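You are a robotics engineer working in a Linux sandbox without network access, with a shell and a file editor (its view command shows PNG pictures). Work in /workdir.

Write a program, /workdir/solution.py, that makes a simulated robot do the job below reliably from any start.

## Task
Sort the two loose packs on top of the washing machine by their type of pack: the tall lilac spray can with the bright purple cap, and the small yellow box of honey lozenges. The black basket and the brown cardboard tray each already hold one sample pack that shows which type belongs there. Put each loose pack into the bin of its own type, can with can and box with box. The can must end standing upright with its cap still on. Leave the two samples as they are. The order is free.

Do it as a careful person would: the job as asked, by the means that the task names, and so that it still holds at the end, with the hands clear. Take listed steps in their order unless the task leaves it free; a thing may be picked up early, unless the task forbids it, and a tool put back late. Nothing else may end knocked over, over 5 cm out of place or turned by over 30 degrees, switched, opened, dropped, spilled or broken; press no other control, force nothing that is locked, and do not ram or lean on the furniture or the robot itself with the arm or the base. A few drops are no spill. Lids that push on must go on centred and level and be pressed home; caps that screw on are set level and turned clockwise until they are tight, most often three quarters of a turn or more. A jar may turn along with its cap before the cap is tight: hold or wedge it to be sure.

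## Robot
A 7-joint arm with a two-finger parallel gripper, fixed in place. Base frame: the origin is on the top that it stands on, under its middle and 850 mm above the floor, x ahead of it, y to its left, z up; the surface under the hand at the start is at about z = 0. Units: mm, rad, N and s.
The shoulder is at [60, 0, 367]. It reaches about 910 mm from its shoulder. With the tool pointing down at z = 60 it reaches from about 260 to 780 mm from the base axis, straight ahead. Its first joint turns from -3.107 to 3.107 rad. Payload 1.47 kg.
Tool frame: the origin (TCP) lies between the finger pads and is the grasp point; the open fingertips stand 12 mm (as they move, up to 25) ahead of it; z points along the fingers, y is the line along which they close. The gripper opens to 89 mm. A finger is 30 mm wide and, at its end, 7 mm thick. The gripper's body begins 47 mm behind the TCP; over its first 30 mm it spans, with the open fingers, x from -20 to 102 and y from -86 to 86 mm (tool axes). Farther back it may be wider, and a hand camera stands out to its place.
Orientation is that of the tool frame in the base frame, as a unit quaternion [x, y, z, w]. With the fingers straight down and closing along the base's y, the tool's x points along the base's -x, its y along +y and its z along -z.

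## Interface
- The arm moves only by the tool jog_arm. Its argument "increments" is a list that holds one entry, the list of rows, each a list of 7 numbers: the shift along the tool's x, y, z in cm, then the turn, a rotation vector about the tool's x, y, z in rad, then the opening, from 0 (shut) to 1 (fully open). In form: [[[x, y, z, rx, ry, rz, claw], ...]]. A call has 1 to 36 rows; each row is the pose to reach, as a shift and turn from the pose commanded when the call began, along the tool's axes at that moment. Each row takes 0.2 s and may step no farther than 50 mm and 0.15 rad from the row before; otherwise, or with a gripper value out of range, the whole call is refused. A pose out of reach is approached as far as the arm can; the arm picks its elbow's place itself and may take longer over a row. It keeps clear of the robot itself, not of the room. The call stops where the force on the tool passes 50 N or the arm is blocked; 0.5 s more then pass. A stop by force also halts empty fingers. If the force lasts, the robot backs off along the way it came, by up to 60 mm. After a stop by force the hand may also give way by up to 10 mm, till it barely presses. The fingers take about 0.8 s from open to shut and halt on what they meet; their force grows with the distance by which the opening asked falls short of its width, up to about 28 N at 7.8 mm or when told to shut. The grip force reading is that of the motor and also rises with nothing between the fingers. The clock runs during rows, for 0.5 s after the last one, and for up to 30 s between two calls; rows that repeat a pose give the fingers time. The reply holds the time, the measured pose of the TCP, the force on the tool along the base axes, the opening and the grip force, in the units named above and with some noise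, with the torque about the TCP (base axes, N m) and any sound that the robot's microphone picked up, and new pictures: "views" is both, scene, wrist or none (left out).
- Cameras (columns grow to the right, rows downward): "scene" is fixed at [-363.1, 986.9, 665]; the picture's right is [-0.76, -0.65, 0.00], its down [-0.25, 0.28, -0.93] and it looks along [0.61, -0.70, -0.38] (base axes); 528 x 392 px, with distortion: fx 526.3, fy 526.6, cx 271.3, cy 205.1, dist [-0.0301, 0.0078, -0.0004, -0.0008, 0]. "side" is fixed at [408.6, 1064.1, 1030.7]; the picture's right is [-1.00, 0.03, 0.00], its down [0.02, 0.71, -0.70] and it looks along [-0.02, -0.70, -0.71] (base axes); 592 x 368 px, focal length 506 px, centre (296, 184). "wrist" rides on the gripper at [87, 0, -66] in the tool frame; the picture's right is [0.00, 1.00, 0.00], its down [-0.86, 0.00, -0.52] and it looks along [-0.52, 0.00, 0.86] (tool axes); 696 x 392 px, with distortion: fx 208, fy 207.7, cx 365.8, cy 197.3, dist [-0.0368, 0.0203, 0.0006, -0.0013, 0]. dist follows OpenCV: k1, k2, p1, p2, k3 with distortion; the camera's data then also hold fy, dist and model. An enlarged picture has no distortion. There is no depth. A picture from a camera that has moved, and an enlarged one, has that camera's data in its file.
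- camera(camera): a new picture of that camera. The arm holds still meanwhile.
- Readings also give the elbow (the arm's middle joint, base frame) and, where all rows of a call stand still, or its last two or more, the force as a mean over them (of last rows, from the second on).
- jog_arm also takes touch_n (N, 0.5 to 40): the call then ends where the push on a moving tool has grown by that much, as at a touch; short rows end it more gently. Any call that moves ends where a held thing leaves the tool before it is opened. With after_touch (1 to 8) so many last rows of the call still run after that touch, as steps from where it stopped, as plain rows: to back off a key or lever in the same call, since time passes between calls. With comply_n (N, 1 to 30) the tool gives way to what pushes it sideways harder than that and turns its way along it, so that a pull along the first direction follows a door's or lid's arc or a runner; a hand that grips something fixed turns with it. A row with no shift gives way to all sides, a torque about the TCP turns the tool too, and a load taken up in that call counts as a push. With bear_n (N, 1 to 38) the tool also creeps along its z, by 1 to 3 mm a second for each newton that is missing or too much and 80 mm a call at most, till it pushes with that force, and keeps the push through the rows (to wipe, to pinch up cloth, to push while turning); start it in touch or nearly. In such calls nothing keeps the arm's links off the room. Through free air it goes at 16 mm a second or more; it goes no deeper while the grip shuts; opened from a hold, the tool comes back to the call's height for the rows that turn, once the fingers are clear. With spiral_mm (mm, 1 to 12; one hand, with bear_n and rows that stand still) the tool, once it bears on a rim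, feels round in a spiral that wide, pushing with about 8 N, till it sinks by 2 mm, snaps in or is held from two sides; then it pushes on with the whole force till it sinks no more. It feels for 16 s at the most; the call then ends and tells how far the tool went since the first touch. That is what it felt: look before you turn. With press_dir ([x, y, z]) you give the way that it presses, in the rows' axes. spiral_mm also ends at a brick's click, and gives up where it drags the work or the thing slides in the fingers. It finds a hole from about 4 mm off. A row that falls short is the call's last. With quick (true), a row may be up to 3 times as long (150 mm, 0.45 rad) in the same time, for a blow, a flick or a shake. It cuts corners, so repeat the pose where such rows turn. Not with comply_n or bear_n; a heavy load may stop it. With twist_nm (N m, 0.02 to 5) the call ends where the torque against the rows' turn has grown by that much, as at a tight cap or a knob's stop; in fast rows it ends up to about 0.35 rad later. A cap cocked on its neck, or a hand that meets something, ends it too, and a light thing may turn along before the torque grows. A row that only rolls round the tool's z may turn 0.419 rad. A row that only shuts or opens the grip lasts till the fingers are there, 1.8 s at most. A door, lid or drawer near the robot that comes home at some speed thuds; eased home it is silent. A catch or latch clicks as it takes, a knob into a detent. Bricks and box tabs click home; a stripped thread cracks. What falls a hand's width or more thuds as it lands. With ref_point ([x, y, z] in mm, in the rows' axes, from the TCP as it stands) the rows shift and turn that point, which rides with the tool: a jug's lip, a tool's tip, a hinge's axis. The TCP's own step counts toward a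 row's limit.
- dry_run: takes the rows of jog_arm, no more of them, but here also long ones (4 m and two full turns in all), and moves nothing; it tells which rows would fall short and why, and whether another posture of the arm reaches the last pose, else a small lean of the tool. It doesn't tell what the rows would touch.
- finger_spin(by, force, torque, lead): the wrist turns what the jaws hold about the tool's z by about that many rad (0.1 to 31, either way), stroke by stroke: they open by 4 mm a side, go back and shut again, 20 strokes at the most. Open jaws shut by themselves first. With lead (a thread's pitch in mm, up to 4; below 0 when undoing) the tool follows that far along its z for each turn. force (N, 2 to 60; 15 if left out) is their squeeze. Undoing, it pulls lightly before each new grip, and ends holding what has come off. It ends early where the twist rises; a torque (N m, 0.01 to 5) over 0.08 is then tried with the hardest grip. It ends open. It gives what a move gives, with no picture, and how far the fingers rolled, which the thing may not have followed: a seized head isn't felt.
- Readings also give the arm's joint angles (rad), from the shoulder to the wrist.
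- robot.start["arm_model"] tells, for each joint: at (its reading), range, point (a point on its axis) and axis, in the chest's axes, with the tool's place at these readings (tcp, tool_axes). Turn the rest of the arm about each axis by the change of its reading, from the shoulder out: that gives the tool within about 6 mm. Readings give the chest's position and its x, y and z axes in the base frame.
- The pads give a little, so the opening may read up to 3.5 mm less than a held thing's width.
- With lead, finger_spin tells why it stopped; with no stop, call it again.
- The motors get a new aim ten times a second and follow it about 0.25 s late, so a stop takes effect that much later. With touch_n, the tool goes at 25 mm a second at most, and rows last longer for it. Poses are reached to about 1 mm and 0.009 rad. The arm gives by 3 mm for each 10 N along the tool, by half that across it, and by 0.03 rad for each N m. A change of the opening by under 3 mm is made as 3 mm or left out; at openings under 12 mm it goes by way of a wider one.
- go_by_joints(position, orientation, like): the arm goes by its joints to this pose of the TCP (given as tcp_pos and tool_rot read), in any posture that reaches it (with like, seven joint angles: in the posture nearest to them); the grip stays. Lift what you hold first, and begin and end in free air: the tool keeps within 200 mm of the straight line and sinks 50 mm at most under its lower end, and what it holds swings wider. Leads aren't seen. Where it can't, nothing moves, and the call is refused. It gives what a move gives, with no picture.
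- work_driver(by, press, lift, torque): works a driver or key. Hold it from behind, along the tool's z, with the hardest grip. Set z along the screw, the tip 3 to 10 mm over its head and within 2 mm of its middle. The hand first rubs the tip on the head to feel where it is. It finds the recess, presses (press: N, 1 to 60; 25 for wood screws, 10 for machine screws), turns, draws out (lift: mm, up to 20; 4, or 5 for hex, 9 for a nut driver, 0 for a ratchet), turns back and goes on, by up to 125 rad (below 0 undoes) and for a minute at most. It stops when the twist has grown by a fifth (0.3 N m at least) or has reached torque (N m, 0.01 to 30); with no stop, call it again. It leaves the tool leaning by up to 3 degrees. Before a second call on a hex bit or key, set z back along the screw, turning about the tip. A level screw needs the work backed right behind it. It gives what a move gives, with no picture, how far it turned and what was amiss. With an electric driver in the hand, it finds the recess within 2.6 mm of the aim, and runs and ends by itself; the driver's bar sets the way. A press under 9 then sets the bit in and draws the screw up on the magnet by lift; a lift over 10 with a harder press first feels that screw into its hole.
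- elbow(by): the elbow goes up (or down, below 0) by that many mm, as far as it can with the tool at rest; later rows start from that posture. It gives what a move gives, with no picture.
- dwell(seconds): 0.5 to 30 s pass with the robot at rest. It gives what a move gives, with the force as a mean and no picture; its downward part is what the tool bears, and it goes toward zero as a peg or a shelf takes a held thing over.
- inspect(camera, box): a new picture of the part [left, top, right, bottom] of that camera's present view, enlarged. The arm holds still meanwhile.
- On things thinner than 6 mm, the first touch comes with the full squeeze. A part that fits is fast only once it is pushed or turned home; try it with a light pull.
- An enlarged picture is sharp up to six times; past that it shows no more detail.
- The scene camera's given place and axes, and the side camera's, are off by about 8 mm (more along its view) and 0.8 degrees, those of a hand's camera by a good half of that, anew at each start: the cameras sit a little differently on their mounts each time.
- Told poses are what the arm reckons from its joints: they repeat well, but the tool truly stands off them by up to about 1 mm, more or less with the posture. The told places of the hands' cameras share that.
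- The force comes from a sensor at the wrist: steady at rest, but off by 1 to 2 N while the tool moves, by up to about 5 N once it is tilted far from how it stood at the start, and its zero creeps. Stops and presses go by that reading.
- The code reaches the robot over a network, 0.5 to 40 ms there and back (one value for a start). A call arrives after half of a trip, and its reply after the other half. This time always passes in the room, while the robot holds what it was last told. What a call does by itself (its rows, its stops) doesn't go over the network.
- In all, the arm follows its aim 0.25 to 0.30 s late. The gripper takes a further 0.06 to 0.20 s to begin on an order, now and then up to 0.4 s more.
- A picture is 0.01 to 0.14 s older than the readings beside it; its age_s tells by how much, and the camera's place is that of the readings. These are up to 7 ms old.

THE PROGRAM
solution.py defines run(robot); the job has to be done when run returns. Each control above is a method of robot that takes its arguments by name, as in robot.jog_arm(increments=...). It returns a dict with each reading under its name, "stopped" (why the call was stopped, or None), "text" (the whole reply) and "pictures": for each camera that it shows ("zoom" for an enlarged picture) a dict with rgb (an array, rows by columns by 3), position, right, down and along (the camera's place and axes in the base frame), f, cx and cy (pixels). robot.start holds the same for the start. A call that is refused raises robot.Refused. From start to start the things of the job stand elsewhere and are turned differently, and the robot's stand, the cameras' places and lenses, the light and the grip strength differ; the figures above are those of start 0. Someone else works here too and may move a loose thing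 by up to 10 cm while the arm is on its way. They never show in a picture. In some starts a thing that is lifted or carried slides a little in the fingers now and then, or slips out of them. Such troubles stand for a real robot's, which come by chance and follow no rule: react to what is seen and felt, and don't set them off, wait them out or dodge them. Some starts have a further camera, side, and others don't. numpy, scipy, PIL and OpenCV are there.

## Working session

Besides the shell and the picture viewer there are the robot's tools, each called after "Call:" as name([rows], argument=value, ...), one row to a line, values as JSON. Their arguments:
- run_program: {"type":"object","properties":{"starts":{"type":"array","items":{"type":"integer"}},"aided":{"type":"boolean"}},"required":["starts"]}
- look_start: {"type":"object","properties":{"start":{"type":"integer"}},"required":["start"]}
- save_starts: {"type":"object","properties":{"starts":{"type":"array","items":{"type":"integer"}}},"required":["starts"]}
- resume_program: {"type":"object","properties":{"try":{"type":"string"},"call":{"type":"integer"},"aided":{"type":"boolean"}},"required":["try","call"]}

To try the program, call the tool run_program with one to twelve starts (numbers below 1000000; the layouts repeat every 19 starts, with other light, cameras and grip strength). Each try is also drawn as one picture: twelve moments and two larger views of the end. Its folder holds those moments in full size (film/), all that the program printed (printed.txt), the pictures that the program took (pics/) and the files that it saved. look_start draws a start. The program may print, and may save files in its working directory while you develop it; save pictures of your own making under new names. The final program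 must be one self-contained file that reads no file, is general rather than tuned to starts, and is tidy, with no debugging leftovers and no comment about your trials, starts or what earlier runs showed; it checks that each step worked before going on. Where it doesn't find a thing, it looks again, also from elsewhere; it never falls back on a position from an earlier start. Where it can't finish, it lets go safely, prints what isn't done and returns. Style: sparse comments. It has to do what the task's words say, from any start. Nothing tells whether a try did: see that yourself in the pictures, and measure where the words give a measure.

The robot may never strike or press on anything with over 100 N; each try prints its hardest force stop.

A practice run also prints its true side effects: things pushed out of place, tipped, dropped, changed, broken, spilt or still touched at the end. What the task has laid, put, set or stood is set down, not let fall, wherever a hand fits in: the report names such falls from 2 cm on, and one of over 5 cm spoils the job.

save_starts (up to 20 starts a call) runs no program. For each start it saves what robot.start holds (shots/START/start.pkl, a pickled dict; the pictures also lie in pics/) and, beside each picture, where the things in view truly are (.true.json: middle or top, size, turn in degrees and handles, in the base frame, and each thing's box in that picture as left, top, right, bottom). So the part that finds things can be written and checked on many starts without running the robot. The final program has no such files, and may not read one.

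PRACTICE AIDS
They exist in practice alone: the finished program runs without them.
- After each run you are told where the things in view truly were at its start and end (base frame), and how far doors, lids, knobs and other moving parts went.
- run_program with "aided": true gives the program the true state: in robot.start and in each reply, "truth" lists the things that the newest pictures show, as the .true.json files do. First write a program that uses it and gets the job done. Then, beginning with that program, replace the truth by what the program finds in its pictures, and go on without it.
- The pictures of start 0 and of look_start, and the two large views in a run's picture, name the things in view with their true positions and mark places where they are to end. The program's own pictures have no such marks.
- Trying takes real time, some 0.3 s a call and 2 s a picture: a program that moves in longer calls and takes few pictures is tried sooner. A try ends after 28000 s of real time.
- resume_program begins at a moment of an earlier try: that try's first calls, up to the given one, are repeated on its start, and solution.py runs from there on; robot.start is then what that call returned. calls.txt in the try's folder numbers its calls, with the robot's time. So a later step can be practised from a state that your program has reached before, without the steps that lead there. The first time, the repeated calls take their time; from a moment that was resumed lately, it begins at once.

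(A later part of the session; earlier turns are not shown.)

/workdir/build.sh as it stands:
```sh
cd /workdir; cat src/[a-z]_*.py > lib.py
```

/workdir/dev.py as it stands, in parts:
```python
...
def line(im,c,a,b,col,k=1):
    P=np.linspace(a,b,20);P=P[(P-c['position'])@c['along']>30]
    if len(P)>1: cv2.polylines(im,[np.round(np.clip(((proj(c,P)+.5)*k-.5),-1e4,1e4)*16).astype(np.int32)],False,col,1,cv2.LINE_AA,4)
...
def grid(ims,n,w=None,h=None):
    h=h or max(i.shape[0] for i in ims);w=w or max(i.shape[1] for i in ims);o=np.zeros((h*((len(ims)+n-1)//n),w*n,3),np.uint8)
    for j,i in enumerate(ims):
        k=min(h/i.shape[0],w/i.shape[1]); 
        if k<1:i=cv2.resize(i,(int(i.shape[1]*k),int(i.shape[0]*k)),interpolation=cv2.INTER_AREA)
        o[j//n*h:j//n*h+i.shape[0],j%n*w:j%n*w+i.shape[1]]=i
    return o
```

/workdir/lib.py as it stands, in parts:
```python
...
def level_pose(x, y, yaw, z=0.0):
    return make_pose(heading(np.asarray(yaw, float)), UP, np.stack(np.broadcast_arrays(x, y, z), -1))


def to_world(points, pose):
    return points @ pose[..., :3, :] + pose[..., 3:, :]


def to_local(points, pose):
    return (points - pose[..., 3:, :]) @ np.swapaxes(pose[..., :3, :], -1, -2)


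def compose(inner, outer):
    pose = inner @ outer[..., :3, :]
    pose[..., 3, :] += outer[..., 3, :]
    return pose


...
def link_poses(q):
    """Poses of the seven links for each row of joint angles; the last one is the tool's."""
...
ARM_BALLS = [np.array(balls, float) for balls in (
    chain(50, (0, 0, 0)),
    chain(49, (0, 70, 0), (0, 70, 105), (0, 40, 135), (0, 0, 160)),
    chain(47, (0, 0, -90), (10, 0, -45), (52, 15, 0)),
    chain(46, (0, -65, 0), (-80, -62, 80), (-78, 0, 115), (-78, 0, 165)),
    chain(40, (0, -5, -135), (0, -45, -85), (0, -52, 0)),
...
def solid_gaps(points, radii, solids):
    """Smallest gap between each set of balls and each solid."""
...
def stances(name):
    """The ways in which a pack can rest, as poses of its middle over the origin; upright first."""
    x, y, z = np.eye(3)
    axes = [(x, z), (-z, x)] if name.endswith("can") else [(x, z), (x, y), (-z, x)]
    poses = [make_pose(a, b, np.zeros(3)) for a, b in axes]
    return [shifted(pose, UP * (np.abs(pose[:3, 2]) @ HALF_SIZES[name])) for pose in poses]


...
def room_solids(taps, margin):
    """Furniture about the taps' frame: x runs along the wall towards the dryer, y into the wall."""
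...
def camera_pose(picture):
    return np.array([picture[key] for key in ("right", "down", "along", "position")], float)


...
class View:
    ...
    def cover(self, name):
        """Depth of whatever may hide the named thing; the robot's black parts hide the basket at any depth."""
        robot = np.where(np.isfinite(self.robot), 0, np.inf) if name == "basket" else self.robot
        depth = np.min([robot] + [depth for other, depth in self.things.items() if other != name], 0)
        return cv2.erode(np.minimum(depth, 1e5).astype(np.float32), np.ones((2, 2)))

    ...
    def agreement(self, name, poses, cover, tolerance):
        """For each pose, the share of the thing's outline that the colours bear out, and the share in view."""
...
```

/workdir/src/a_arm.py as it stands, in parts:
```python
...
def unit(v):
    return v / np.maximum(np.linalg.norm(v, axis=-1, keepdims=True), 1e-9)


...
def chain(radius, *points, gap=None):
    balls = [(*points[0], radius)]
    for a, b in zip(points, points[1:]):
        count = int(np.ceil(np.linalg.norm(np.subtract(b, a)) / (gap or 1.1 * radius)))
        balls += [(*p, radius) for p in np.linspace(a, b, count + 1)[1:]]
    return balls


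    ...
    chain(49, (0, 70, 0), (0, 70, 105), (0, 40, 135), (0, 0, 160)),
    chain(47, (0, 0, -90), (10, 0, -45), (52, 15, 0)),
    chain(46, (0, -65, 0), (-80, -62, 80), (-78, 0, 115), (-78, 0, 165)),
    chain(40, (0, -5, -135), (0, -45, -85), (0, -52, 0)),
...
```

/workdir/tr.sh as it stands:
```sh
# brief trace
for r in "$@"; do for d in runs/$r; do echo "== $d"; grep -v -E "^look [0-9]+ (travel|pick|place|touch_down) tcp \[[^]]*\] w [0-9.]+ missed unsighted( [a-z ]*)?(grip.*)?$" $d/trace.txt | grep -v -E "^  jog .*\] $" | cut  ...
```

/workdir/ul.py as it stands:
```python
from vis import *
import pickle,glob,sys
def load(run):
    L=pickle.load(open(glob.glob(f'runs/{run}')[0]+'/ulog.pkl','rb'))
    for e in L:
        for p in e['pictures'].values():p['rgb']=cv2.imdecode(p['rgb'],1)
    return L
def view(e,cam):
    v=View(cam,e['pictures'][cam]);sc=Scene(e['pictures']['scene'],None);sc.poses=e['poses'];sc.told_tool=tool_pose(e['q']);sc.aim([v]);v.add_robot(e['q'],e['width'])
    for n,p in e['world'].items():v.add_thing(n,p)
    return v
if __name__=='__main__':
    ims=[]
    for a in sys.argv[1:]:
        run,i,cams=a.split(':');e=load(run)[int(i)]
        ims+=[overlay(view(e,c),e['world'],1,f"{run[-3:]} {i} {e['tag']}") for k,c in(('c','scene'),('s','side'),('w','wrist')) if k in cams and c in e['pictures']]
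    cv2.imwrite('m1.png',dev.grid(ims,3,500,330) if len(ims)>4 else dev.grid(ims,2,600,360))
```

```bash
cd /workdir; bash tr.sh 014_start49 014_start51 014_start53; bash tr.sh 014_start54 | head -30
```

```text
== runs/014_start49
look 0 _i tcp [337. 328. 300.] w 88.7 missed unsighted 
look 1 survey tcp [325. 176. 428.] w 88.7 missed unsighted 
plan box basket 14s cost 7533 (3951 1958)
plan can tray 15s cost 1629 (456 195)
plan box basket 16s cost 7549 (4000 1603)
look 7 pick tcp [192. 158. 207.] w 23.6 box28 missed unsighted grip [-7.1  0.8 58.7] [ 0.13 -0.03 -0.99]
!! the pack has slid in the fingers ['pick', 'check_unchanged']
look 8 recover tcp [192. 158. 207.] w 23.6 missed unsighted grip [-7.1  1.  59. ] [ 0.13 -0.04 -0.99]
plan box basket 7s cost 1670 (0 996)
!! injected drop ['place', 'travel', 'follow']
look 9 recover tcp [217. 196. 209.] w 19.9 +box missed unsighted 
plan box basket 11s cost 5083 (2052 2345)
  jog t 204.5 [404.1 176.9  73.7] aim [404.1 176.3  60.8] w 23.6 7.2 f [0.5, 0.0, 0.1] stopped in row 17: the force on the tool changed by as much 
plan can tray 7s cost 986 (414 119)
look 22 pick tcp [314. 379. 214.] w 54.7 can13 missed unsighted grip [-51.5  -0.6  21.8] [ 0.93  0.03 -0.37]
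!! the pack has slid in the fingers ['pick', 'check_unchanged']
look 23 recover tcp [314. 379. 214.] w 54.7 missed unsighted grip [-51.5  -0.9  21.9] [ 0.93  0.03 -0.36]
plan can tray 6s cost 264 (0 123)
!! injected drop ['place', 'travel', 'follow']
look 24 recover tcp [401. 369. 260.] w 45.2 +can missed unsighted 
plan can tray 32s None
plan can washer 26s None
look 25 drag tcp [418. 454. 134.] w 0.0 missed unsighted 
  jog t 308.7 [416.9 454.1  81.7] aim [417.6 453.7  73.5] w 0.0 18.4 f [-0.2, 0.1, 0.1] stopped in row 29: the force on the tool changed by as much 
look 26 drag tcp [310. 404. 129.] w 0.0 missed unsighted 
plan can tray 23s None
plan can washer 24s None
look 27 drag tcp [326. 409. 131.] w 0.0 missed unsighted 
  jog t 360.6 [324.9 409.3  79.9] aim [326.  408.5  70.7] w 0.0 18.8 f [0.1, 0.5, -0.3] stopped in row 29: the force on the tool changed by as much 
  jog t 365.2 [279.2 391.3 109.2] aim [287.  390.3 129.3] w 0.0 18.7 f [0.2, 0.2, -0.2] stopped in row 6: the arm was blocked (upper arm on somethin
!! stopped in row 6: the arm was blocked (upper arm on something outside); the commanded pose is now the measured one ['drag', 'go']
look 28 recover tcp [279. 391. 109.] w 0.0 missed unsighted 
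plan can tray 23s None
plan can washer 23s None
look 29 drag tcp [280. 390. 132.] w 0.0 missed unsighted 
  jog t 409.3 [279.7 390.   82.1] aim [280.  389.9  72.2] w 0.0 18.5 f [-0.5, 0.1, 0.3] stopped in row 28: the force on the tool changed by as much 
look 30 drag tcp [322. 411. 130.] w 0.0 missed unsighted 
plan can tray 21s None
plan can washer 22s None
look 31 drag tcp [324. 415. 130.] w 0.0 missed unsighted 
  jog t 461.9 [324.  416.1  80.9] aim [323.7 414.9  70.3] w 0.0 18.3 f [-0.2, -0.4, 0.6] stopped in row 29: the force on the tool changed by as much 
look 32 drag tcp [278. 392. 128.] w 0.0 can7 missed unsighted 
plan can tray 21s None
plan can washer 23s None
look 33 drag tcp [277. 386. 130.] w 0.0 missed unsighted 
  jog t 512.1 [276.9 386.8  81. ] aim [277.  385.5  70.4] w 0.0 18.7 f [0.0, -0.2, 0.3] stopped in row 28: the force on the tool changed by as much 
look 34 drag tcp [313. 405. 129.] w 0.0 missed unsighted 
plan can tray 20s None
plan can washer 22s None
look 35 drag tcp [308. 411. 132.] w 0.0 missed unsighted 
  jog t 560.9 [308.  410.4  81.9] aim [307.9 410.5  72. ] w 0.0 18.5 f [0.0, 0.2, 0.4] stopped in row 28: the force on the tool changed by as much 
look 36 drag tcp [346. 430. 129.] w 0.0 missed unsighted 
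plan can tray 21s cost 6222 (998 299)
  jog t 641.1 [383.6 450.  115.8] aim [383.2 450.2 130.8] w 44.8 0.0 f [-0.5, -0.3, -0.5] stopped in row 8: the held thing left the tool; the commande
!! stopped in row 8: the held thing left the tool; the commanded pose is now the measured one ['pick', 'go']
look 43 recover tcp [384. 450. 116.] w 44.8 +can missed unsighted 
plan can tray 8s cost 2661 (1889 173)
  jog t 703.3 [523.9 325.5 140. ] aim [523.2 325.1 124.1] w 53.6 23.4 f [-0.4, -0.2, -3.6] stopped in row 15: the force on the tool changed by as much 
look 52 survey tcp [477. 464. 369.] w 81.5 missed unsighted 
== runs/014_start51
look 0 _i tcp [ 107. -465.  302.] w 88.8 missed unsighted taps 
look 1 survey tcp [ 122. -182.  449.] w 88.8 sample can6 taps7 missed unsighted 
plan box basket 11s cost 5313 (973 2556)
!! injected drop ['place', 'travel', 'follow']
look 7 recover tcp [ 171. -289.  273.] w 20.0 +box missed unsighted 
plan box basket 10s cost 5478 (1064 3529)
  jog t 169.3 [ 375.3 -296.1   64.2] aim [ 374.4 -296.9   49.9] w 23.5 9.1 f [0.4, 0.0, 0.6] stopped in row 16: the force on the tool changed by as much 
plan can tray 13s cost 1637 (245 182)
!! injected drop ['place', 'travel', 'follow']
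look 22 recover tcp [ 256. -119.  236.] w 54.8 missed can unsighted grip [-25.8  -1.4  10.6] [ 0.98 -0.01 -0.18]
plan can tray 6s cost 388 (0 172)
!! the arm fell short ['place', 'travel', 'follow']
look 23 recover tcp [357. -60. 218.] w 56.8 tray27 missed can unsighted tray grip [-25.7  -1.4  10.6] [ 0.98 -0.01 -0.18]
plan can tray 8s cost 532 (0 352)
look 24 travel tcp [371. -40. 204.] w 55.5 sample can7 missed can unsighted tray grip [-25.4  -1.4  10.6] [ 0.98 -0.01 -0.18]
  jog t 253.7 [369.  -34.5 206.7] aim [370.  -34.2 208.1] w 55.2 27.5 f [-2.3, 0.9, 0.0] stopped in row 3: the force on the tool changed by as much a
!! stopped in row 3: the force on the tool changed by as much as was asked; the commanded pose now lies on the row's line, as far along as the tool got ['place', 'go']
look 25 recover tcp [369. -34. 207.] w 55.2 missed can unsighted tray grip [-25.4  -1.4  10.6] [ 0.98 -0.01 -0.18]
plan can tray 7s cost 528 (0 345)
look 26 travel tcp [369. -34. 208.] w 55.2 missed can unsighted tray grip [-25.4  -1.4  10.6] [ 0.98 -0.01 -0.18]
  jog t 268.6 [368.7 -31.1 205.1] aim [369.3 -30.6 176.1] w 54.8 27.8 f [-1.6, -0.2, 0.0] stopped in row 3: the force on the tool changed by as much a
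!! stopped in row 3: the force on the tool changed by as much as was asked; the commanded pose now lies on the row's line, as far along as the tool got ['place', 'go']
look 27 recover tcp [369. -31. 205.] w 54.8 missed can unsighted tray grip [-25.4  -1.4  10.6] [ 0.98 -0.01 -0.18]
plan can tray 4s cost 534 (0 370)
look 28 travel tcp [368. -31. 209.] w 54.8 can34 missed can unsighted tray grip [ 5.1 -2.6 -3.3] [ 0.99  0.   -0.15]
!! the pack has slid in the fingers ['place', 'travel', 'check_unchanged']
look 29 recover tcp [368. -31. 209.] w 54.8 can10 missed can unsighted tray grip [13.7 -3.1 -7.7] [ 0.99  0.01 -0.13]
plan can tray 7s cost 1034 (0 705)
!! the arm fell short ['place', 'travel', 'follow']
look 30 recover tcp [346. -20. 206.] w 54.5 can34 missed can unsighted tray grip [-20.6  -3.7  -4.2] [ 0.99  0.02 -0.12]
plan can tray 6s cost 764 (0 615)
!! the arm fell short ['place', 'travel', 'follow']
look 31 recover tcp [371. -37. 193.] w 54.5 can14 missed can unsighted tray grip [-7.1 -3.8 -5. ] [ 0.99  0.02 -0.13]
plan can tray 4s cost 795 (0 630)
look 32 travel tcp [375. -36. 187.] w 54.0 can12 missed can unsighted tray grip [ 4.4 -3.8 -6.6] [ 0.99  0.02 -0.13]
  jog t 310.7 [374.  -33.8 183.9] aim [369.5 -33.  176.4] w 54.0 27.6 f [0.2, 0.7, 0.1] stopped in row 2: the force on the tool changed by as much a
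!! stopped in row 2: the force on the tool changed by as much as was asked; the commanded pose now lies on the row's line, as far along as the tool got ['place', 'go']
look 33 recover tcp [374. -34. 184.] w 54.0 can20 missed can unsighted tray grip [24.5 -3.9 -9.8] [ 0.99  0.02 -0.14]
plan can tray 5s cost 1506 (0 1167)
look 34 travel tcp [370. -21. 156.] w 54.0 missed can unsighted tray grip [24.4 -3.9 -9.6] [ 0.99  0.02 -0.14]
look 35 place tcp [369. -23. 123.] w 54.0 missed can unsighted tray grip [24.3 -3.9 -9.5] [ 0.99  0.02 -0.14]
look 36 touch_down tcp [369. -23.  88.] w 54.0 missed can unsighted grip [24.3 -3.9 -9.4] [ 0.99  0.02 -0.14]
  jog t 345.4 [369.1 -22.7  77.8] aim [368.5 -22.8  71.4] w 53.5 26.3 f [-0.5, -0.1, 1.4] stopped in row 11: the force on the tool changed by as much 
look 37 touch_down tcp [369. -23.  78.] w 53.5 missed can unsighted grip [24.3 -3.9 -9.4] [ 0.99  0.02 -0.14]
look 38 place tcp [316. -98.  90.] w 82.5 missed can unsighted can 
look 39 survey tcp [ 158. -313.  336.] w 82.5 missed can unsighted can 
look 40 survey tcp [ 251. -242.  307.] w 82.5 missed can unsighted can 
look 41 survey tcp [ 279. -408.  339.] w 82.5 missed can unsighted can 
look 42 survey tcp [ 153. -424.  346.] w 82.5 missed can unsighted can 
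look 43 survey tcp [  84. -398.  312.] w 82.5 missed can unsighted can 
look 44 survey tcp [ 164. -131.  405.] w 82.5 missed can unsighted can 
look 45 survey tcp [ 152. -380.  404.] w 82.5 missed can unsighted can 
look 46 survey tcp [ 298. -473.  308.] w 82.5 missed can unsighted can 
look 47 survey tcp [  68. -288.  349.] w 82.5 missed can unsighted can 
== runs/014_start53
look 0 _i tcp [246. 316. 337.] w 88.8 missed unsighted taps 
look 1 survey tcp [297. 488. 241.] w 88.8 +taps missed unsighted 
plan box basket 15s cost 3754 (798 1900)
look 2 travel tcp [234. 419. 181.] w 49.9 missed taps unsighted 
look 3 travel tcp [268. 321. 160.] w 49.9 missed taps unsighted 
look 4 pick tcp [269. 315. 111.] w 49.9 missed taps unsighted 
look 5 pick tcp [271. 308.  66.] w 49.9 missed taps unsighted 
  jog t 69.6 [270.3 307.3 125.3] aim [270.8 307.8 166.7] w 20.0 0.0 f [-0.3, -0.3, 0.0] stopped in row 6: the held thing left the tool; the commande
!! stopped in row 6: the held thing left the tool; the commanded pose is now the measured one ['pick', 'go']
look 6 recover tcp [270. 307. 125.] w 20.0 +box missed taps unsighted 
plan box basket 10s cost 2901 (890 1803)
look 7 travel tcp [270. 316. 160.] w 49.9 missed taps unsighted 
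look 8 pick tcp [273. 311. 110.] w 49.9 missed taps unsighted 
look 9 pick tcp [272. 303.  66.] w 49.9 missed taps unsighted 
!! injected drop ['place', 'travel', 'follow']
look 11 recover tcp [376. 208. 208.] w 20.0 missed unsighted box 
look 12 survey tcp [388. 340. 406.] w 20.0 missed unsighted box 
look 13 survey tcp [266. 296. 413.] w 20.0 missed unsighted box 
look 14 survey tcp [145. 200. 404.] w 20.0 missed unsighted box 
look 15 survey tcp [355. 534. 416.] w 20.0 missed unsighted box 
plan can tray 10s cost 818 (168 129)
  jog t 223.2 [523.7 391.4 158.6] aim [523.4 391.1 143.5] w 53.1 22.3 f [-0.7, -0.4, -2.6] stopped in row 17: the force on the tool changed by as much 
look 25 survey tcp [535. 488. 386.] w 81.6 missed unsighted box 
look 26 survey tcp [454. 502. 253.] w 81.6 missed unsighted box 
look 27 survey tcp [196. 418. 357.] w 81.6 missed unsighted box 
look 28 survey tcp [ 98. 391. 260.] w 81.6 missed unsighted box 
look 29 survey tcp [477. 260. 457.] w 81.6 missed unsighted box 
look 30 survey tcp [368. 192. 337.] w 81.6 missed unsighted box 
look 31 survey tcp [311. 137. 353.] w 81.6 missed unsighted box 
look 32 survey tcp [508. 290. 357.] w 81.6 missed unsighted box 
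look 33 survey tcp [210. 287. 239.] w 81.6 missed unsighted box 
== runs/014_start54
look 0 _i tcp [347. 269. 240.] w 88.9 missed unsighted taps 
look 1 survey tcp [375. 459. 352.] w 88.9 +taps missed unsighted 
plan box basket 16s cost 9211 (3847 3804)
plan can tray 17s cost 733 (195 132)
plan box basket 15s cost 6131 (3428 1572)
!! injected drop ['place', 'travel', 'follow']
look 6 recover tcp [406. 364. 236.] w 56.7 can6 missed can unsighted grip [-22.8   0.3  13.2] [ 0.98 -0.   -0.19]
plan can tray 8s cost 236 (0 141)
look 7 travel tcp [519. 331. 206.] w 56.7 tray23 missed can unsighted grip [-22.9   0.4  13.3] [ 0.98 -0.   -0.19]
!! the tray is not where it was ['place', 'travel', 'check_unchanged']
look 8 recover tcp [519. 331. 206.] w 56.7 missed can unsighted grip [-23.    0.4  13.3] [ 0.98 -0.   -0.19]
plan can tray 7s cost 163 (0 135)
look 9 travel tcp [540. 316. 206.] w 56.7 missed can unsighted grip [-23.1   0.4  13.4] [ 0.98 -0.   -0.19]
look 10 place tcp [541. 317. 174.] w 56.7 missed can unsighted grip [-23.2   0.4  13.6] [ 0.98 -0.   -0.19]
look 11 touch_down tcp [540. 317. 139.] w 56.7 missed can unsighted grip [-23.2   0.3  13.6] [ 0.98 -0.   -0.19]
look 12 touch_down tcp [540. 317. 122.] w 56.7 missed can unsighted grip [-23.2   0.3  13.7] [ 0.98 -0.   -0.19]
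!! the pack has not reached the floor ['place', 'touch_down']
look 13 recover tcp [540. 317. 122.] w 56.7 missed can unsighted grip [-23.2   0.3  13.7] [ 0.98 -0.   -0.19]
plan can tray 8s cost 268 (0 150)
look 14 travel tcp [554. 336. 207.] w 56.4 missed can unsighted grip [-23.3   0.3  13.8] [ 0.98 -0.   -0.19]
look 15 place tcp [554. 336. 174.] w 56.4 missed can unsighted grip [-23.3   0.3  13.8] [ 0.98 -0.   -0.19]
look 16 touch_down tcp [554. 335. 139.] w 56.4 missed can unsighted grip [-23.3   0.3  13.8] [ 0.98 -0.   -0.19]
look 17 touch_down tcp [554. 335. 122.] w 56.4 can49 missed unsighted grip [-72.5   0.2  10.1] [ 0.99 -0.03 -0.16]
!! the pack has not reached the floor ['place', 'touch_down']
look 18 recover tcp [554. 335. 122.] w 56.4 missed unsighted grip [-72.5   0.5   7.9] [ 0.99 -0.03 -0.14]
plan can tray 6s cost 305 (0 176)
!! the pack has not reached the floor ['place', 'touch_down']
look 23 recover tcp [554. 318. 170.] w 55.9 missed unsighted grip [-72.9   2.8   6.2] [ 0.99 -0.06 -0.11]
plan can tray 6s cost 344 (0 152)
```

```bash
cd /workdir && export OMP_NUM_THREADS=1 OPENBLAS_NUM_THREADS=1 && python ul.py 014_start51:22:csw 014_start54:6:csw 014_start49:28:csw 014_start53:11:w 014_start53:13:w 014_start53:30:w; grep -E "^2[0-4] " runs/014_start49/jogs.txt | cut -c1-150;  grep -E "^(4[3-9]|5[0-2]) " runs/014_start49/jogs.txt | cut -c1-150
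```

```text
20 ['move', 'go', 'pick'] t239.0 n6 [314. 379. 170.] w88.7 f[0.2, -0.2, -0.3]  
21 ['set_opening', 'pick', 'step'] t243.9 n2 [314. 379. 170.] w53.6 f[0.1, -0.5, -0.2]  
21 ['move', 'go', 'pick'] t245.8 n4 [314. 379. 214.] w54.7 f[0.0, -0.2, -4.0]  
24 ['set_opening', 'drag', 'step'] t294.3 n2 [401. 369. 260.] w0.0 f[0.0, 0.0, 0.0]  
24 ['follow', 'drag', 'step'] t296.1 n6 [441. 390. 181.] w0.0 f[-0.1, 0.2, -0.3]  
24 ['follow', 'drag', 'step'] t298.5 n5 [418. 453. 132.] w0.0 f[0.1, -0.2, -0.1]  
43 ['set_opening', 'pick', 'step'] t656.3 n2 [384. 450. 116.] w88.7 f[-0.4, -0.2, -0.6]  
43 ['follow', 'travel', 'pick'] t657.5 n3 [396. 399. 124.] w88.7 f[-0.6, -0.4, -0.2]  
44 ['move', 'go', 'pick'] t663.0 n7 [390. 394.  75.] w88.7 f[-0.2, 0.1, -0.5]  
45 ['move', 'go', 'pick'] t668.5 n6 [380. 391.  32.] w88.7 f[-0.3, -0.3, -0.3]  
46 ['set_opening', 'pick', 'step'] t672.9 n2 [380. 391.  32.] w53.6 f[-0.3, -0.2, -0.4]  
46 ['move', 'go', 'pick'] t675.0 n6 [381. 391.  93.] w53.6 f[-0.4, -0.3, -3.9]  
47 ['follow', 'travel', 'place'] t680.7 n12 [428. 351. 150.] w53.6 f[-0.7, 0.1, -3.8]  
47 ['follow', 'travel', 'place'] t685.9 n14 [507. 326. 206.] w53.6 f[-0.5, -0.2, -3.7]  
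47 ['follow', 'travel', 'place'] t689.3 n5 [525. 324. 191.] w53.6 f[-0.7, -0.1, -3.6]  
48 ['move', 'go', 'place'] t694.1 n1 [524. 325. 192.] w53.6 f[-0.7, -0.4, -3.7]  
48 ['move', 'go', 'place'] t695.9 n6 [523. 326. 160.] w53.6 f[-0.2, -0.3, -3.6]  
49 ['move', 'go', 'place'] t699.8 n1 [523. 324. 158.] w53.6 f[-0.6, 0.1, -3.9]  
49 ['move', 'touch_down', 'place'] t703.3 n23 [524. 325. 140.] w53.6 f[-0.4, -0.2, -3.6] stopped in row 15: the force on the tool changed by as much a
50 ['set_opening', 'release', 'place'] t707.5 n2 [523. 325. 140.] w81.5 f[-0.5, 0.0, -0.3]  
50 ['move', 'go', 'place'] t710.1 n10 [455. 385. 159.] w81.5 f[-0.1, -0.3, -0.4]  
51 ['follow', 'survey', 'step'] t717.2 n13 [476. 465. 369.] w81.5 f[-0.2, -0.9, -0.7]  
```

View /workdir/m1.png

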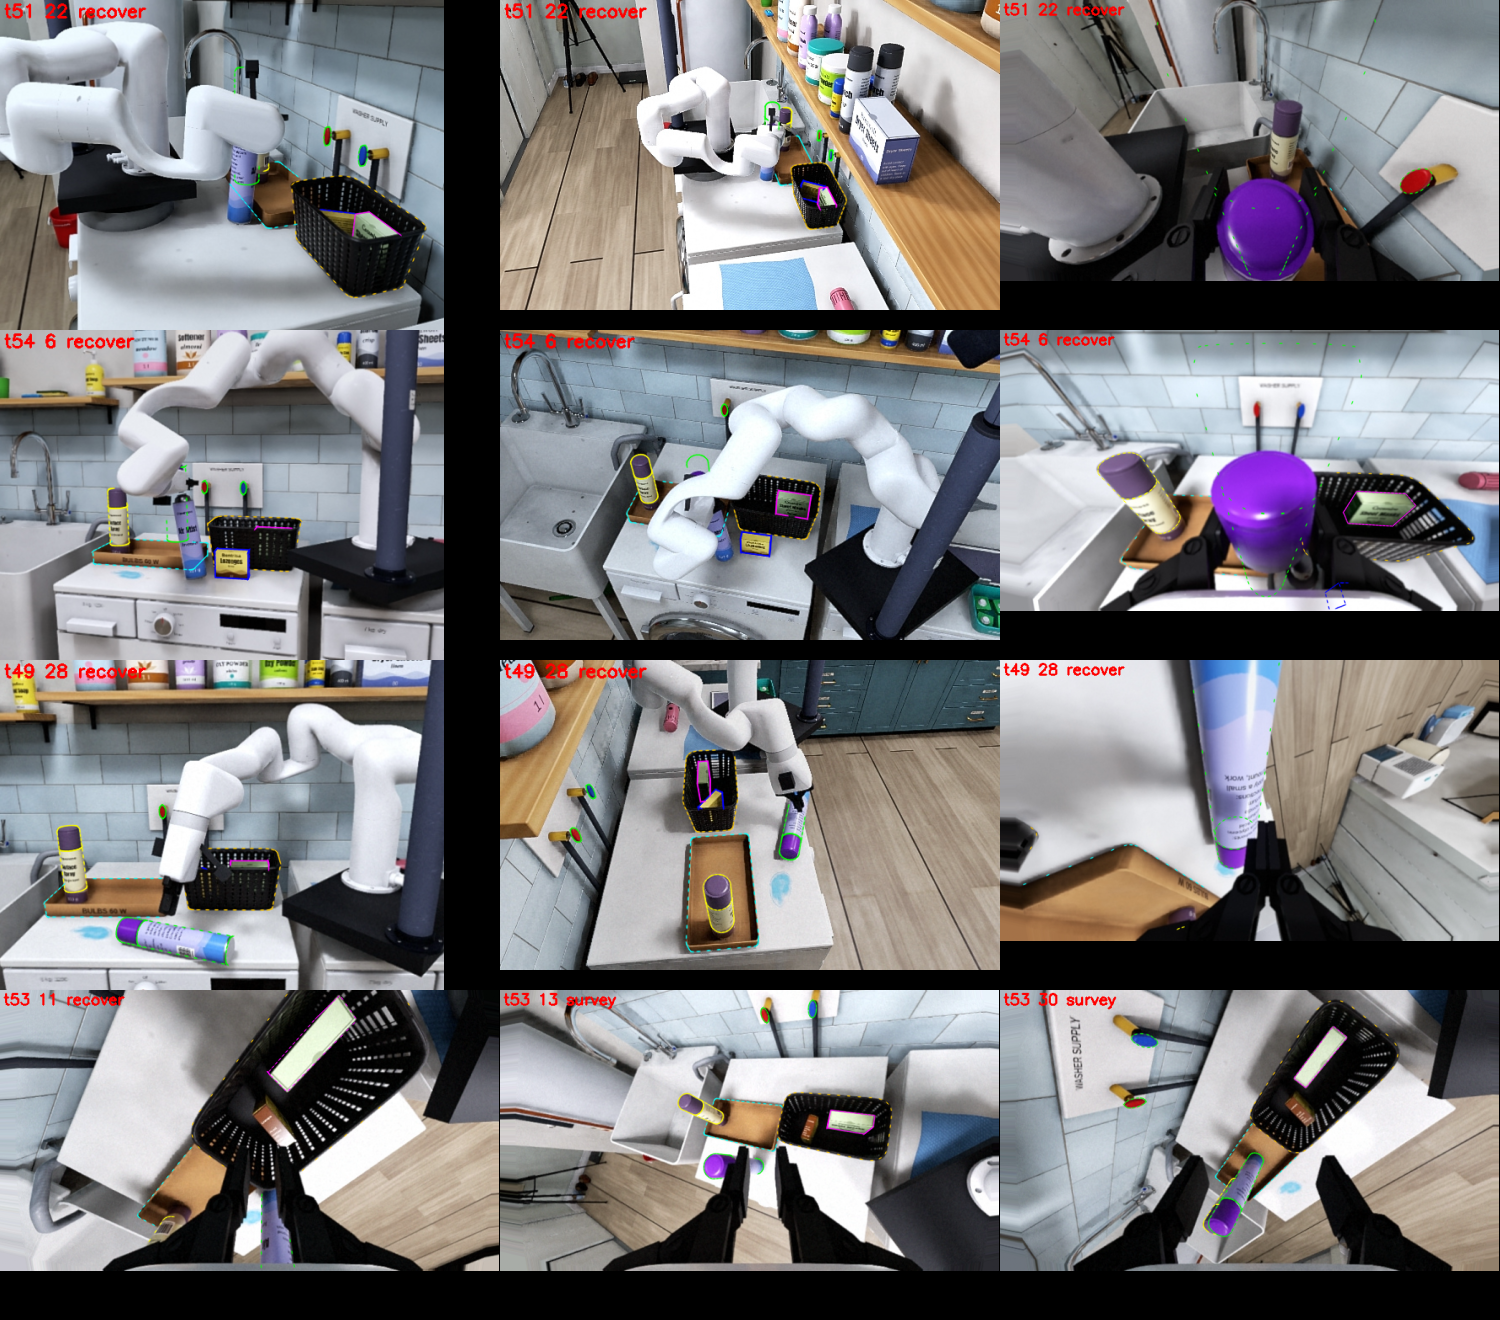

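```bash
cd /workdir && export OMP_NUM_THREADS=1 OPENBLAS_NUM_THREADS=1 && python - <<'E'
from ul import *
import lib
np.set_printoptions(suppress=True,precision=2,linewidth=170)
L=load('014_start49')
for i in (27,28):
    e=L[i];w=e['world'];links=link_poses(e['q'][None]);S=room_solids(w['taps'],0)
    print(i,e['q'])
    for j,b in enumerate(ARM_BALLS[:4]):
        P=to_world(b[:,:3],links[:,j]);print('  link',j,solid_gaps(P,b[:,3],S)[0].round()[[0,3,4]],to_local(P[0],w['taps']).round().tolist())
L=load('014_start53');ims=[]
rng=np.random.default_rng(0)
for i in (11,12,13,14,29,30,31,32):
    e=L[i];v=view(e,'wrist');c=v.cover('box')
    P=compose(stances('box')[2],level_pose(359+rng.normal(0,3,300),215+rng.normal(0,3,300),np.radians(rng.uniform(0,180,300)),4))
    b,s=v.agreement('box',P,c,.15);k=np.argmax(b-.35*s);print(i,b[k].round(2),s[k].round(2),np.degrees(np.arctan2(*P[k,2,1::-1])).round())
    px=to_local(P[k,3:],v.pose)[0];px=(v.centre+v.f*px[:2]/px[2]).astype(int)
    cr=lambda im:cv2.resize(cv2.getRectSubPix(im,(80,80),tuple(map(float,px))),(240,240),interpolation=cv2.INTER_NEAREST)
    m=np.dstack([v.masks['brown'],v.masks['yellow'],v.masks['yellow']])
    ims.append(np.vstack([cr((v.rgb[...,::-1]**.6*255).astype(np.uint8)),cr((m*255).astype(np.uint8))]))
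cv2.imwrite('m1.png',np.hstack(ims[:6]))
E
```

```text
27 [ 2.64 -1.34 -1.76  2.29 -1.57  0.88 -1.92]
  link 0 [419. 232. 758.] [[481.0, -414.0, 364.0]]
  link 1 [270.  92. 672.] [[548.0, -394.0, 364.0], [534.0, -345.0, 376.0], [519.0, -296.0, 387.0], [482.0, -276.0, 394.0], [437.0, -264.0, 400.0]]
  link 2 [164.  23. 571.] [[425.0, -224.0, 410.0], [403.0, -184.0, 418.0], [376.0, -170.0, 427.0], [349.0, -156.0, 435.0]]
  link 3 [144.  73. 436.] [[358.0, -135.0, 359.0], [321.0, -142.0, 354.0], [285.0, -149.0, 348.0], [248.0, -156.0, 343.0], [236.0, -179.0, 368.0], [224.0, -201.0, 392.0], [197.0, -241.0, 378.0]]
28 [ 2.61 -1.34 -1.82  2.42 -1.68  0.83 -1.81]
  link 0 [419. 232. 758.] [[481.0, -414.0, 364.0]]
  link 1 [270.  91. 676.] [[548.0, -397.0, 364.0], [535.0, -347.0, 376.0], [523.0, -298.0, 388.0], [486.0, -277.0, 395.0], [441.0, -264.0, 401.0]]
  link 2 [160.  26. 578.] [[431.0, -223.0, 410.0], [410.0, -183.0, 418.0], [383.0, -167.0, 426.0], [357.0, -152.0, 433.0]]
  link 3 [140.  86. 457.] [[370.0, -130.0, 357.0], [335.0, -140.0, 349.0], [299.0, -150.0, 341.0], [264.0, -159.0, 332.0], [251.0, -183.0, 356.0], [239.0, -206.0, 380.0], [216.0, -248.0, 363.0]]
11 0.26 0.96 132.0
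12 0.15 0.38 124.0
13 0.31 1.0 126.0
14 0.31 0.88 128.0
29 0.34 1.0 126.0
30 0.42 1.0 123.0
31 0.31 0.79 98.0
32 0.26 0.88 117.0
```

View /workdir/m1.png

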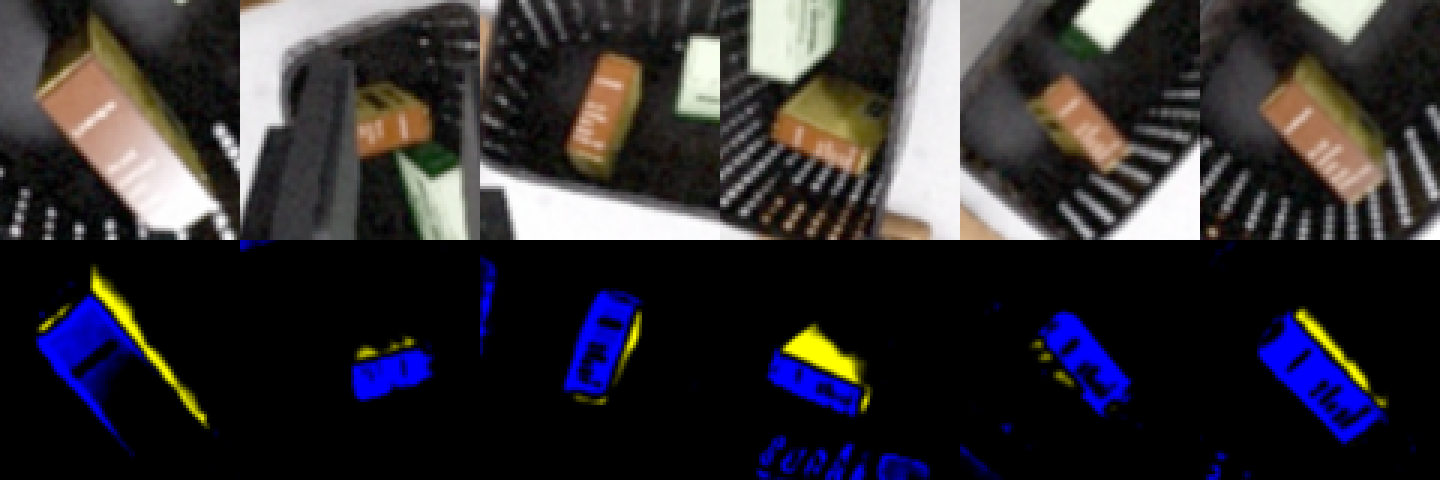

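```bash
cd /workdir && export OMP_NUM_THREADS=1 OPENBLAS_NUM_THREADS=1 && cat > d5.py <<'E'
from ul import *
ims=[]
for run,i,cam,box in [('014_start49',0,'scene',None),('014_start54',0,'scene',None),('014_start53',0,'scene',None),('014_start51',20,'scene',None)]:
    e=load(run)[i];T=load(run)[-1]['world']['taps'];v=view(e,cam);k=2
    im=cv2.resize((v.rgb[...,::-1].clip(0,1)**.8*255).astype(np.uint8),None,fx=k,fy=k,interpolation=cv2.INTER_CUBIC)
    def P(p):
        c=to_local(to_world(np.array([p],float),T),v.pose)[0];return tuple(((v.centre+v.f*c[:2]/c[2]+.5)*k).astype(int).tolist())
    for x in range(-400,801,100):
        cv2.line(im,P((x,-170,508)),P((x,55,508)),(0,255,0),1);cv2.line(im,P((x,55,408)),P((x,55,508)),(0,255,255),1);cv2.putText(im,str(x),P((x,55,400)),0,.45,(0,0,255),1)
    ims.append(im[:330])
cv2.imwrite('m1.png',np.vstack([cv2.resize(i,(1200,int(330*1200/i.shape[1]))) for i in ims]))
E
python d5.py
```

```text
(no output)
```

View /workdir/m1.png

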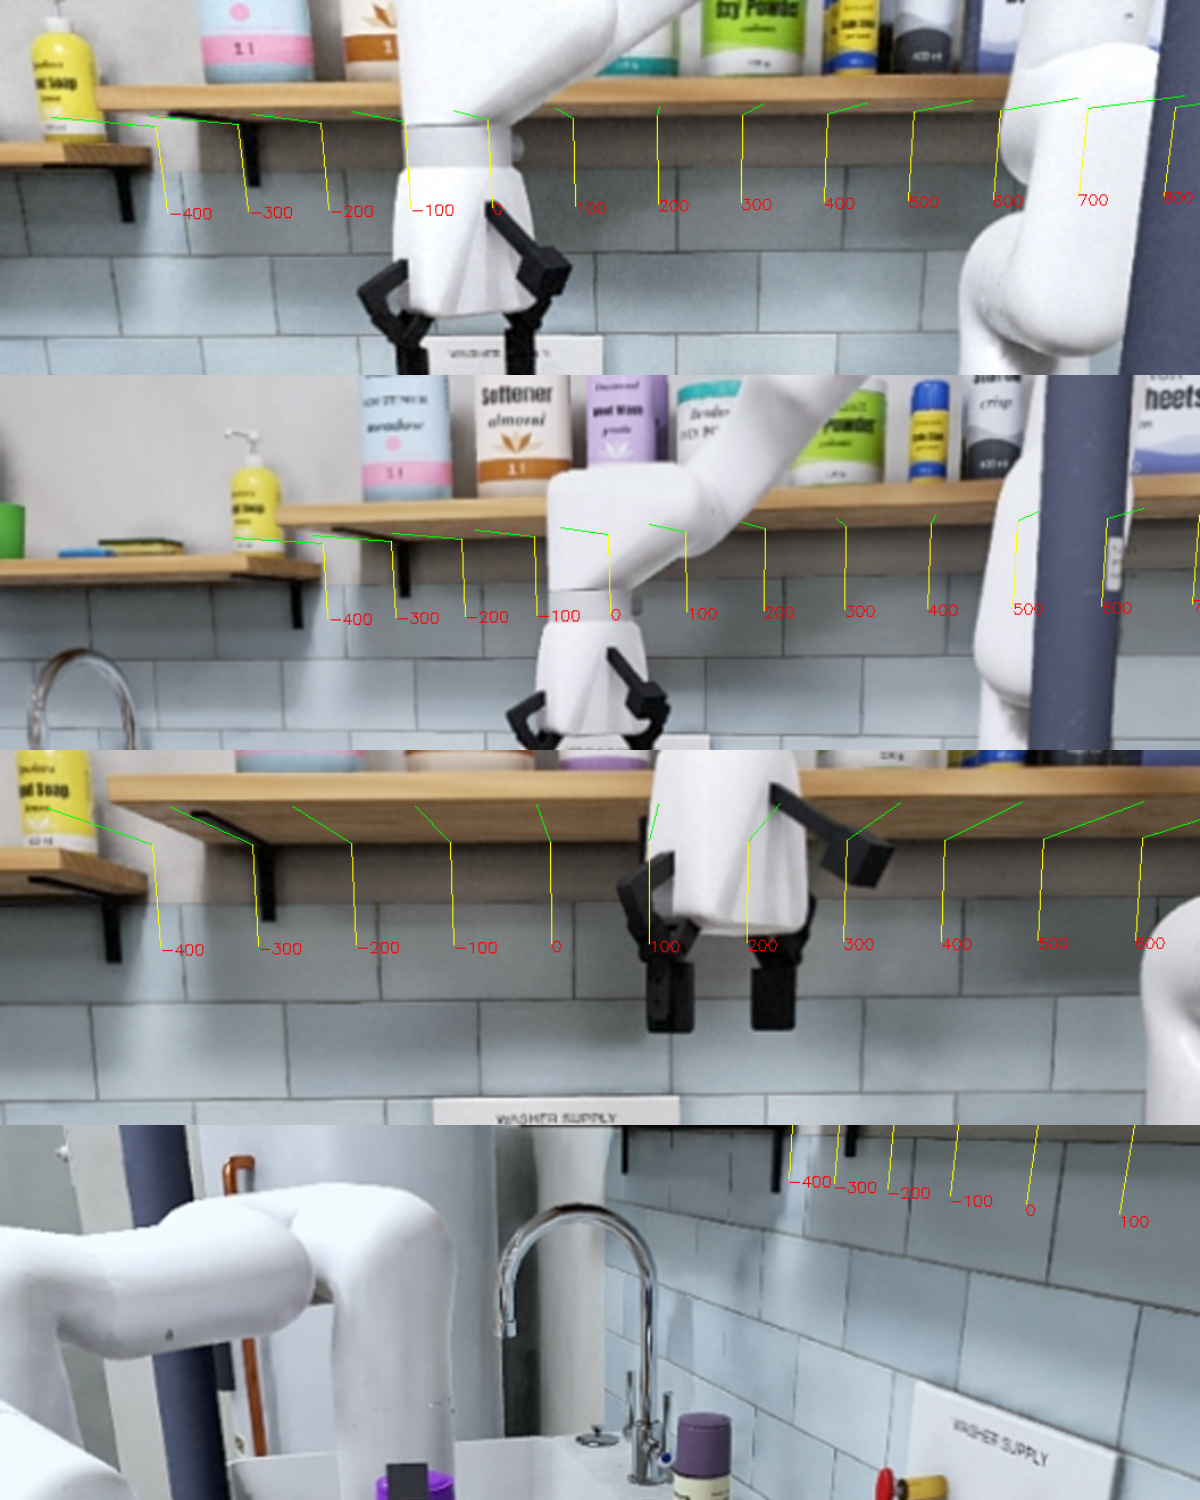

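```bash
cd /workdir && export OMP_NUM_THREADS=1 OPENBLAS_NUM_THREADS=1 && cat > d6.py <<'E'
from ul import *
ims=[]
for a in sys.argv[1:]:
    run,i,cam=a.split(':');e=load(run)[int(i)];T=e['world']['taps'];v=view(e,cam);k=2
    im=cv2.resize((v.rgb[...,::-1].clip(0,1)**1.5*255).astype(np.uint8),None,fx=k,fy=k,interpolation=cv2.INTER_CUBIC)
    links=link_poses(e['q'][None])[0]
    for j,b in enumerate(ARM_BALLS):
        for c,r in zip(to_local(to_world(b[:,:3],links[j]),v.pose),b[:,3]):
            cv2.circle(im,tuple(((v.centre+v.f*c[:2]/c[2]+.5)*k).astype(int).tolist()),int(v.f*r/c[2]*k),[(0,0,255),(0,200,0),(255,0,0)][j%3],1,cv2.LINE_AA)
    ims.append(im[:420,-750:])
cv2.imwrite('m1.png',dev.grid(ims,2,750,420))
E
python d6.py 014_start49:27:scene 014_start49:28:scene 014_start49:27:side 014_start49:28:side; grep -E "^2[6-8] " runs/014_start49/jogs.txt | cut -c1-250
```

```text
26 ['set_opening', 'drag', 'step'] t348.0 n2 [310. 404. 129.] w0.0 f[0.1, 0.1, -0.3]  
26 ['follow', 'drag', 'step'] t351.2 n13 [326. 409. 131.] w0.0 f[0.3, -0.1, -0.3]  
27 ['move', 'drag', 'step'] t360.6 n31 [325. 409.  80.] w0.0 f[0.1, 0.5, -0.3] stopped in row 29: the force on the tool changed by as much as was asked; the commanded pose now lies on the row's line, as far along as the tool got 
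27 ['move', 'drag', 'step'] t363.6 n12 [287. 390.  79.] w0.0 f[1.2, 0.8, 3.1]  
27 ['move', 'go', 'drag'] t365.2 n6 [279. 391. 109.] w0.0 f[0.2, 0.2, -0.2] stopped in row 6: the arm was blocked (upper arm on something outside); the commanded pose is now the measured one 
28 ['set_opening', 'drag', 'step'] t396.2 n2 [279. 391. 109.] w0.0 f[0.2, 0.1, -0.2]  
28 ['follow', 'drag', 'step'] t399.4 n13 [281. 390. 132.] w0.0 f[0.0, -0.8, -0.1]  
```

View /workdir/m1.png

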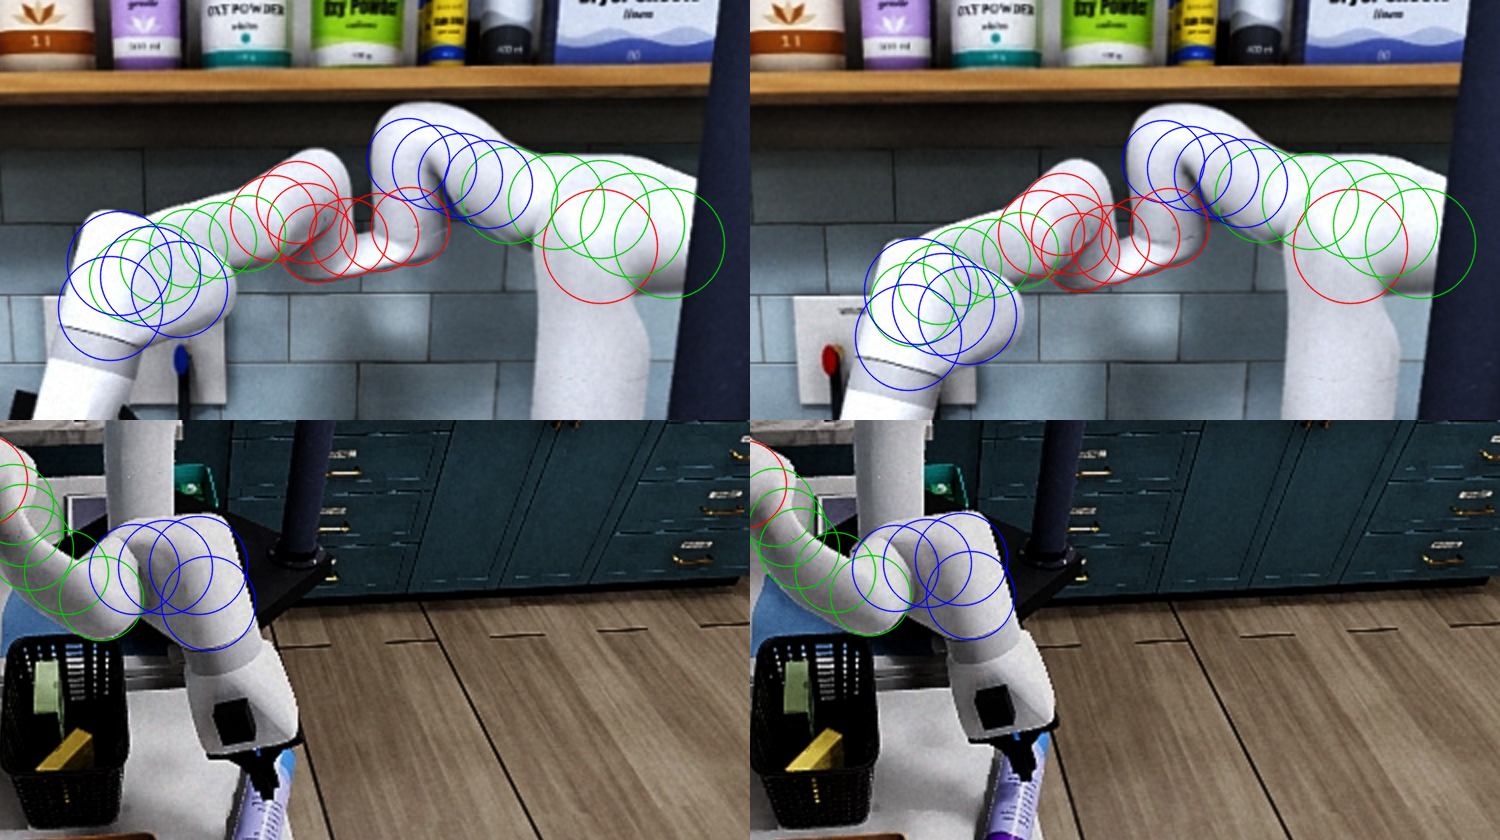

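```bash
cd /workdir && export OMP_NUM_THREADS=1 OPENBLAS_NUM_THREADS=1 && python - <<'E'
p='src/a_arm.py';s=open(p).read()
s=s.replace("chain(47, (0, 0, -90), (10, 0, -45), (52, 15, 0)),","chain(47, (0, 0, -90), (14, 16, -48), (52, 34, 0), (52, 0, 0)),")
s=s.replace("chain(46, (0, -65, 0), (-80, -62, 80), (-78, 0, 115), (-78, 0, 165)),","chain(46, (0, -65, 0), (-80, -62, 80), (-78, 12, 85), (-78, 0, 165)),")
open(p,'w').write(s)
s=open('d6.py').read()
s=s.replace("    ims.append(im[:420,-750:])","    c=to_local(links[2:5,3].mean(0)[None]*.6+.4*links[3,3],v.pose)[0];c=(v.centre+v.f*c[:2]/c[2])*k;ims.append(cv2.getRectSubPix(im,(500,400),tuple(map(float,c))))").replace("dev.grid(ims,2,750,420)","dev.grid(ims,3,500,400)")
open('d6.py','w').write(s)
E
bash build.sh; python - <<'E'
from ul import *
import os
C=[]
for d in sorted(glob.glob('runs/01[2-4]*')):
    if not os.path.exists(d+'/ulog.pkl'):continue
    for i,e in enumerate(pickle.load(open(d+'/ulog.pkl','rb'))):
        for cam in('scene','side'):
            if cam in e['pictures']:
                p=e['pictures'][cam];links=link_poses(e['q'][None])[0];P=camera_pose(p);c=to_local(links[3:4,3],P)[0];px=np.array([p['cx'],p['cy']])+p['f']*c[:2]/c[2]
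                if 60<px[0]<470 and 55<px[1]<300:C.append((f'{d[5:]}:{i}:{cam}',links[3,:3]@unit(P[3]-links[3,3]),c[2]))
D=np.array([c[1] for c in C]);ch=[0]
while len(ch)<9:ch.append(np.argmin((D@D[ch].T).max(1)+np.array([c[2] for c in C])/20000))
open('p1.txt','w').write(' '.join(C[k][0] for k in ch))
E
python d6.py 014_start49:27:scene $(cut -d' ' -f2- p1.txt)
```

```text
(no output)
```

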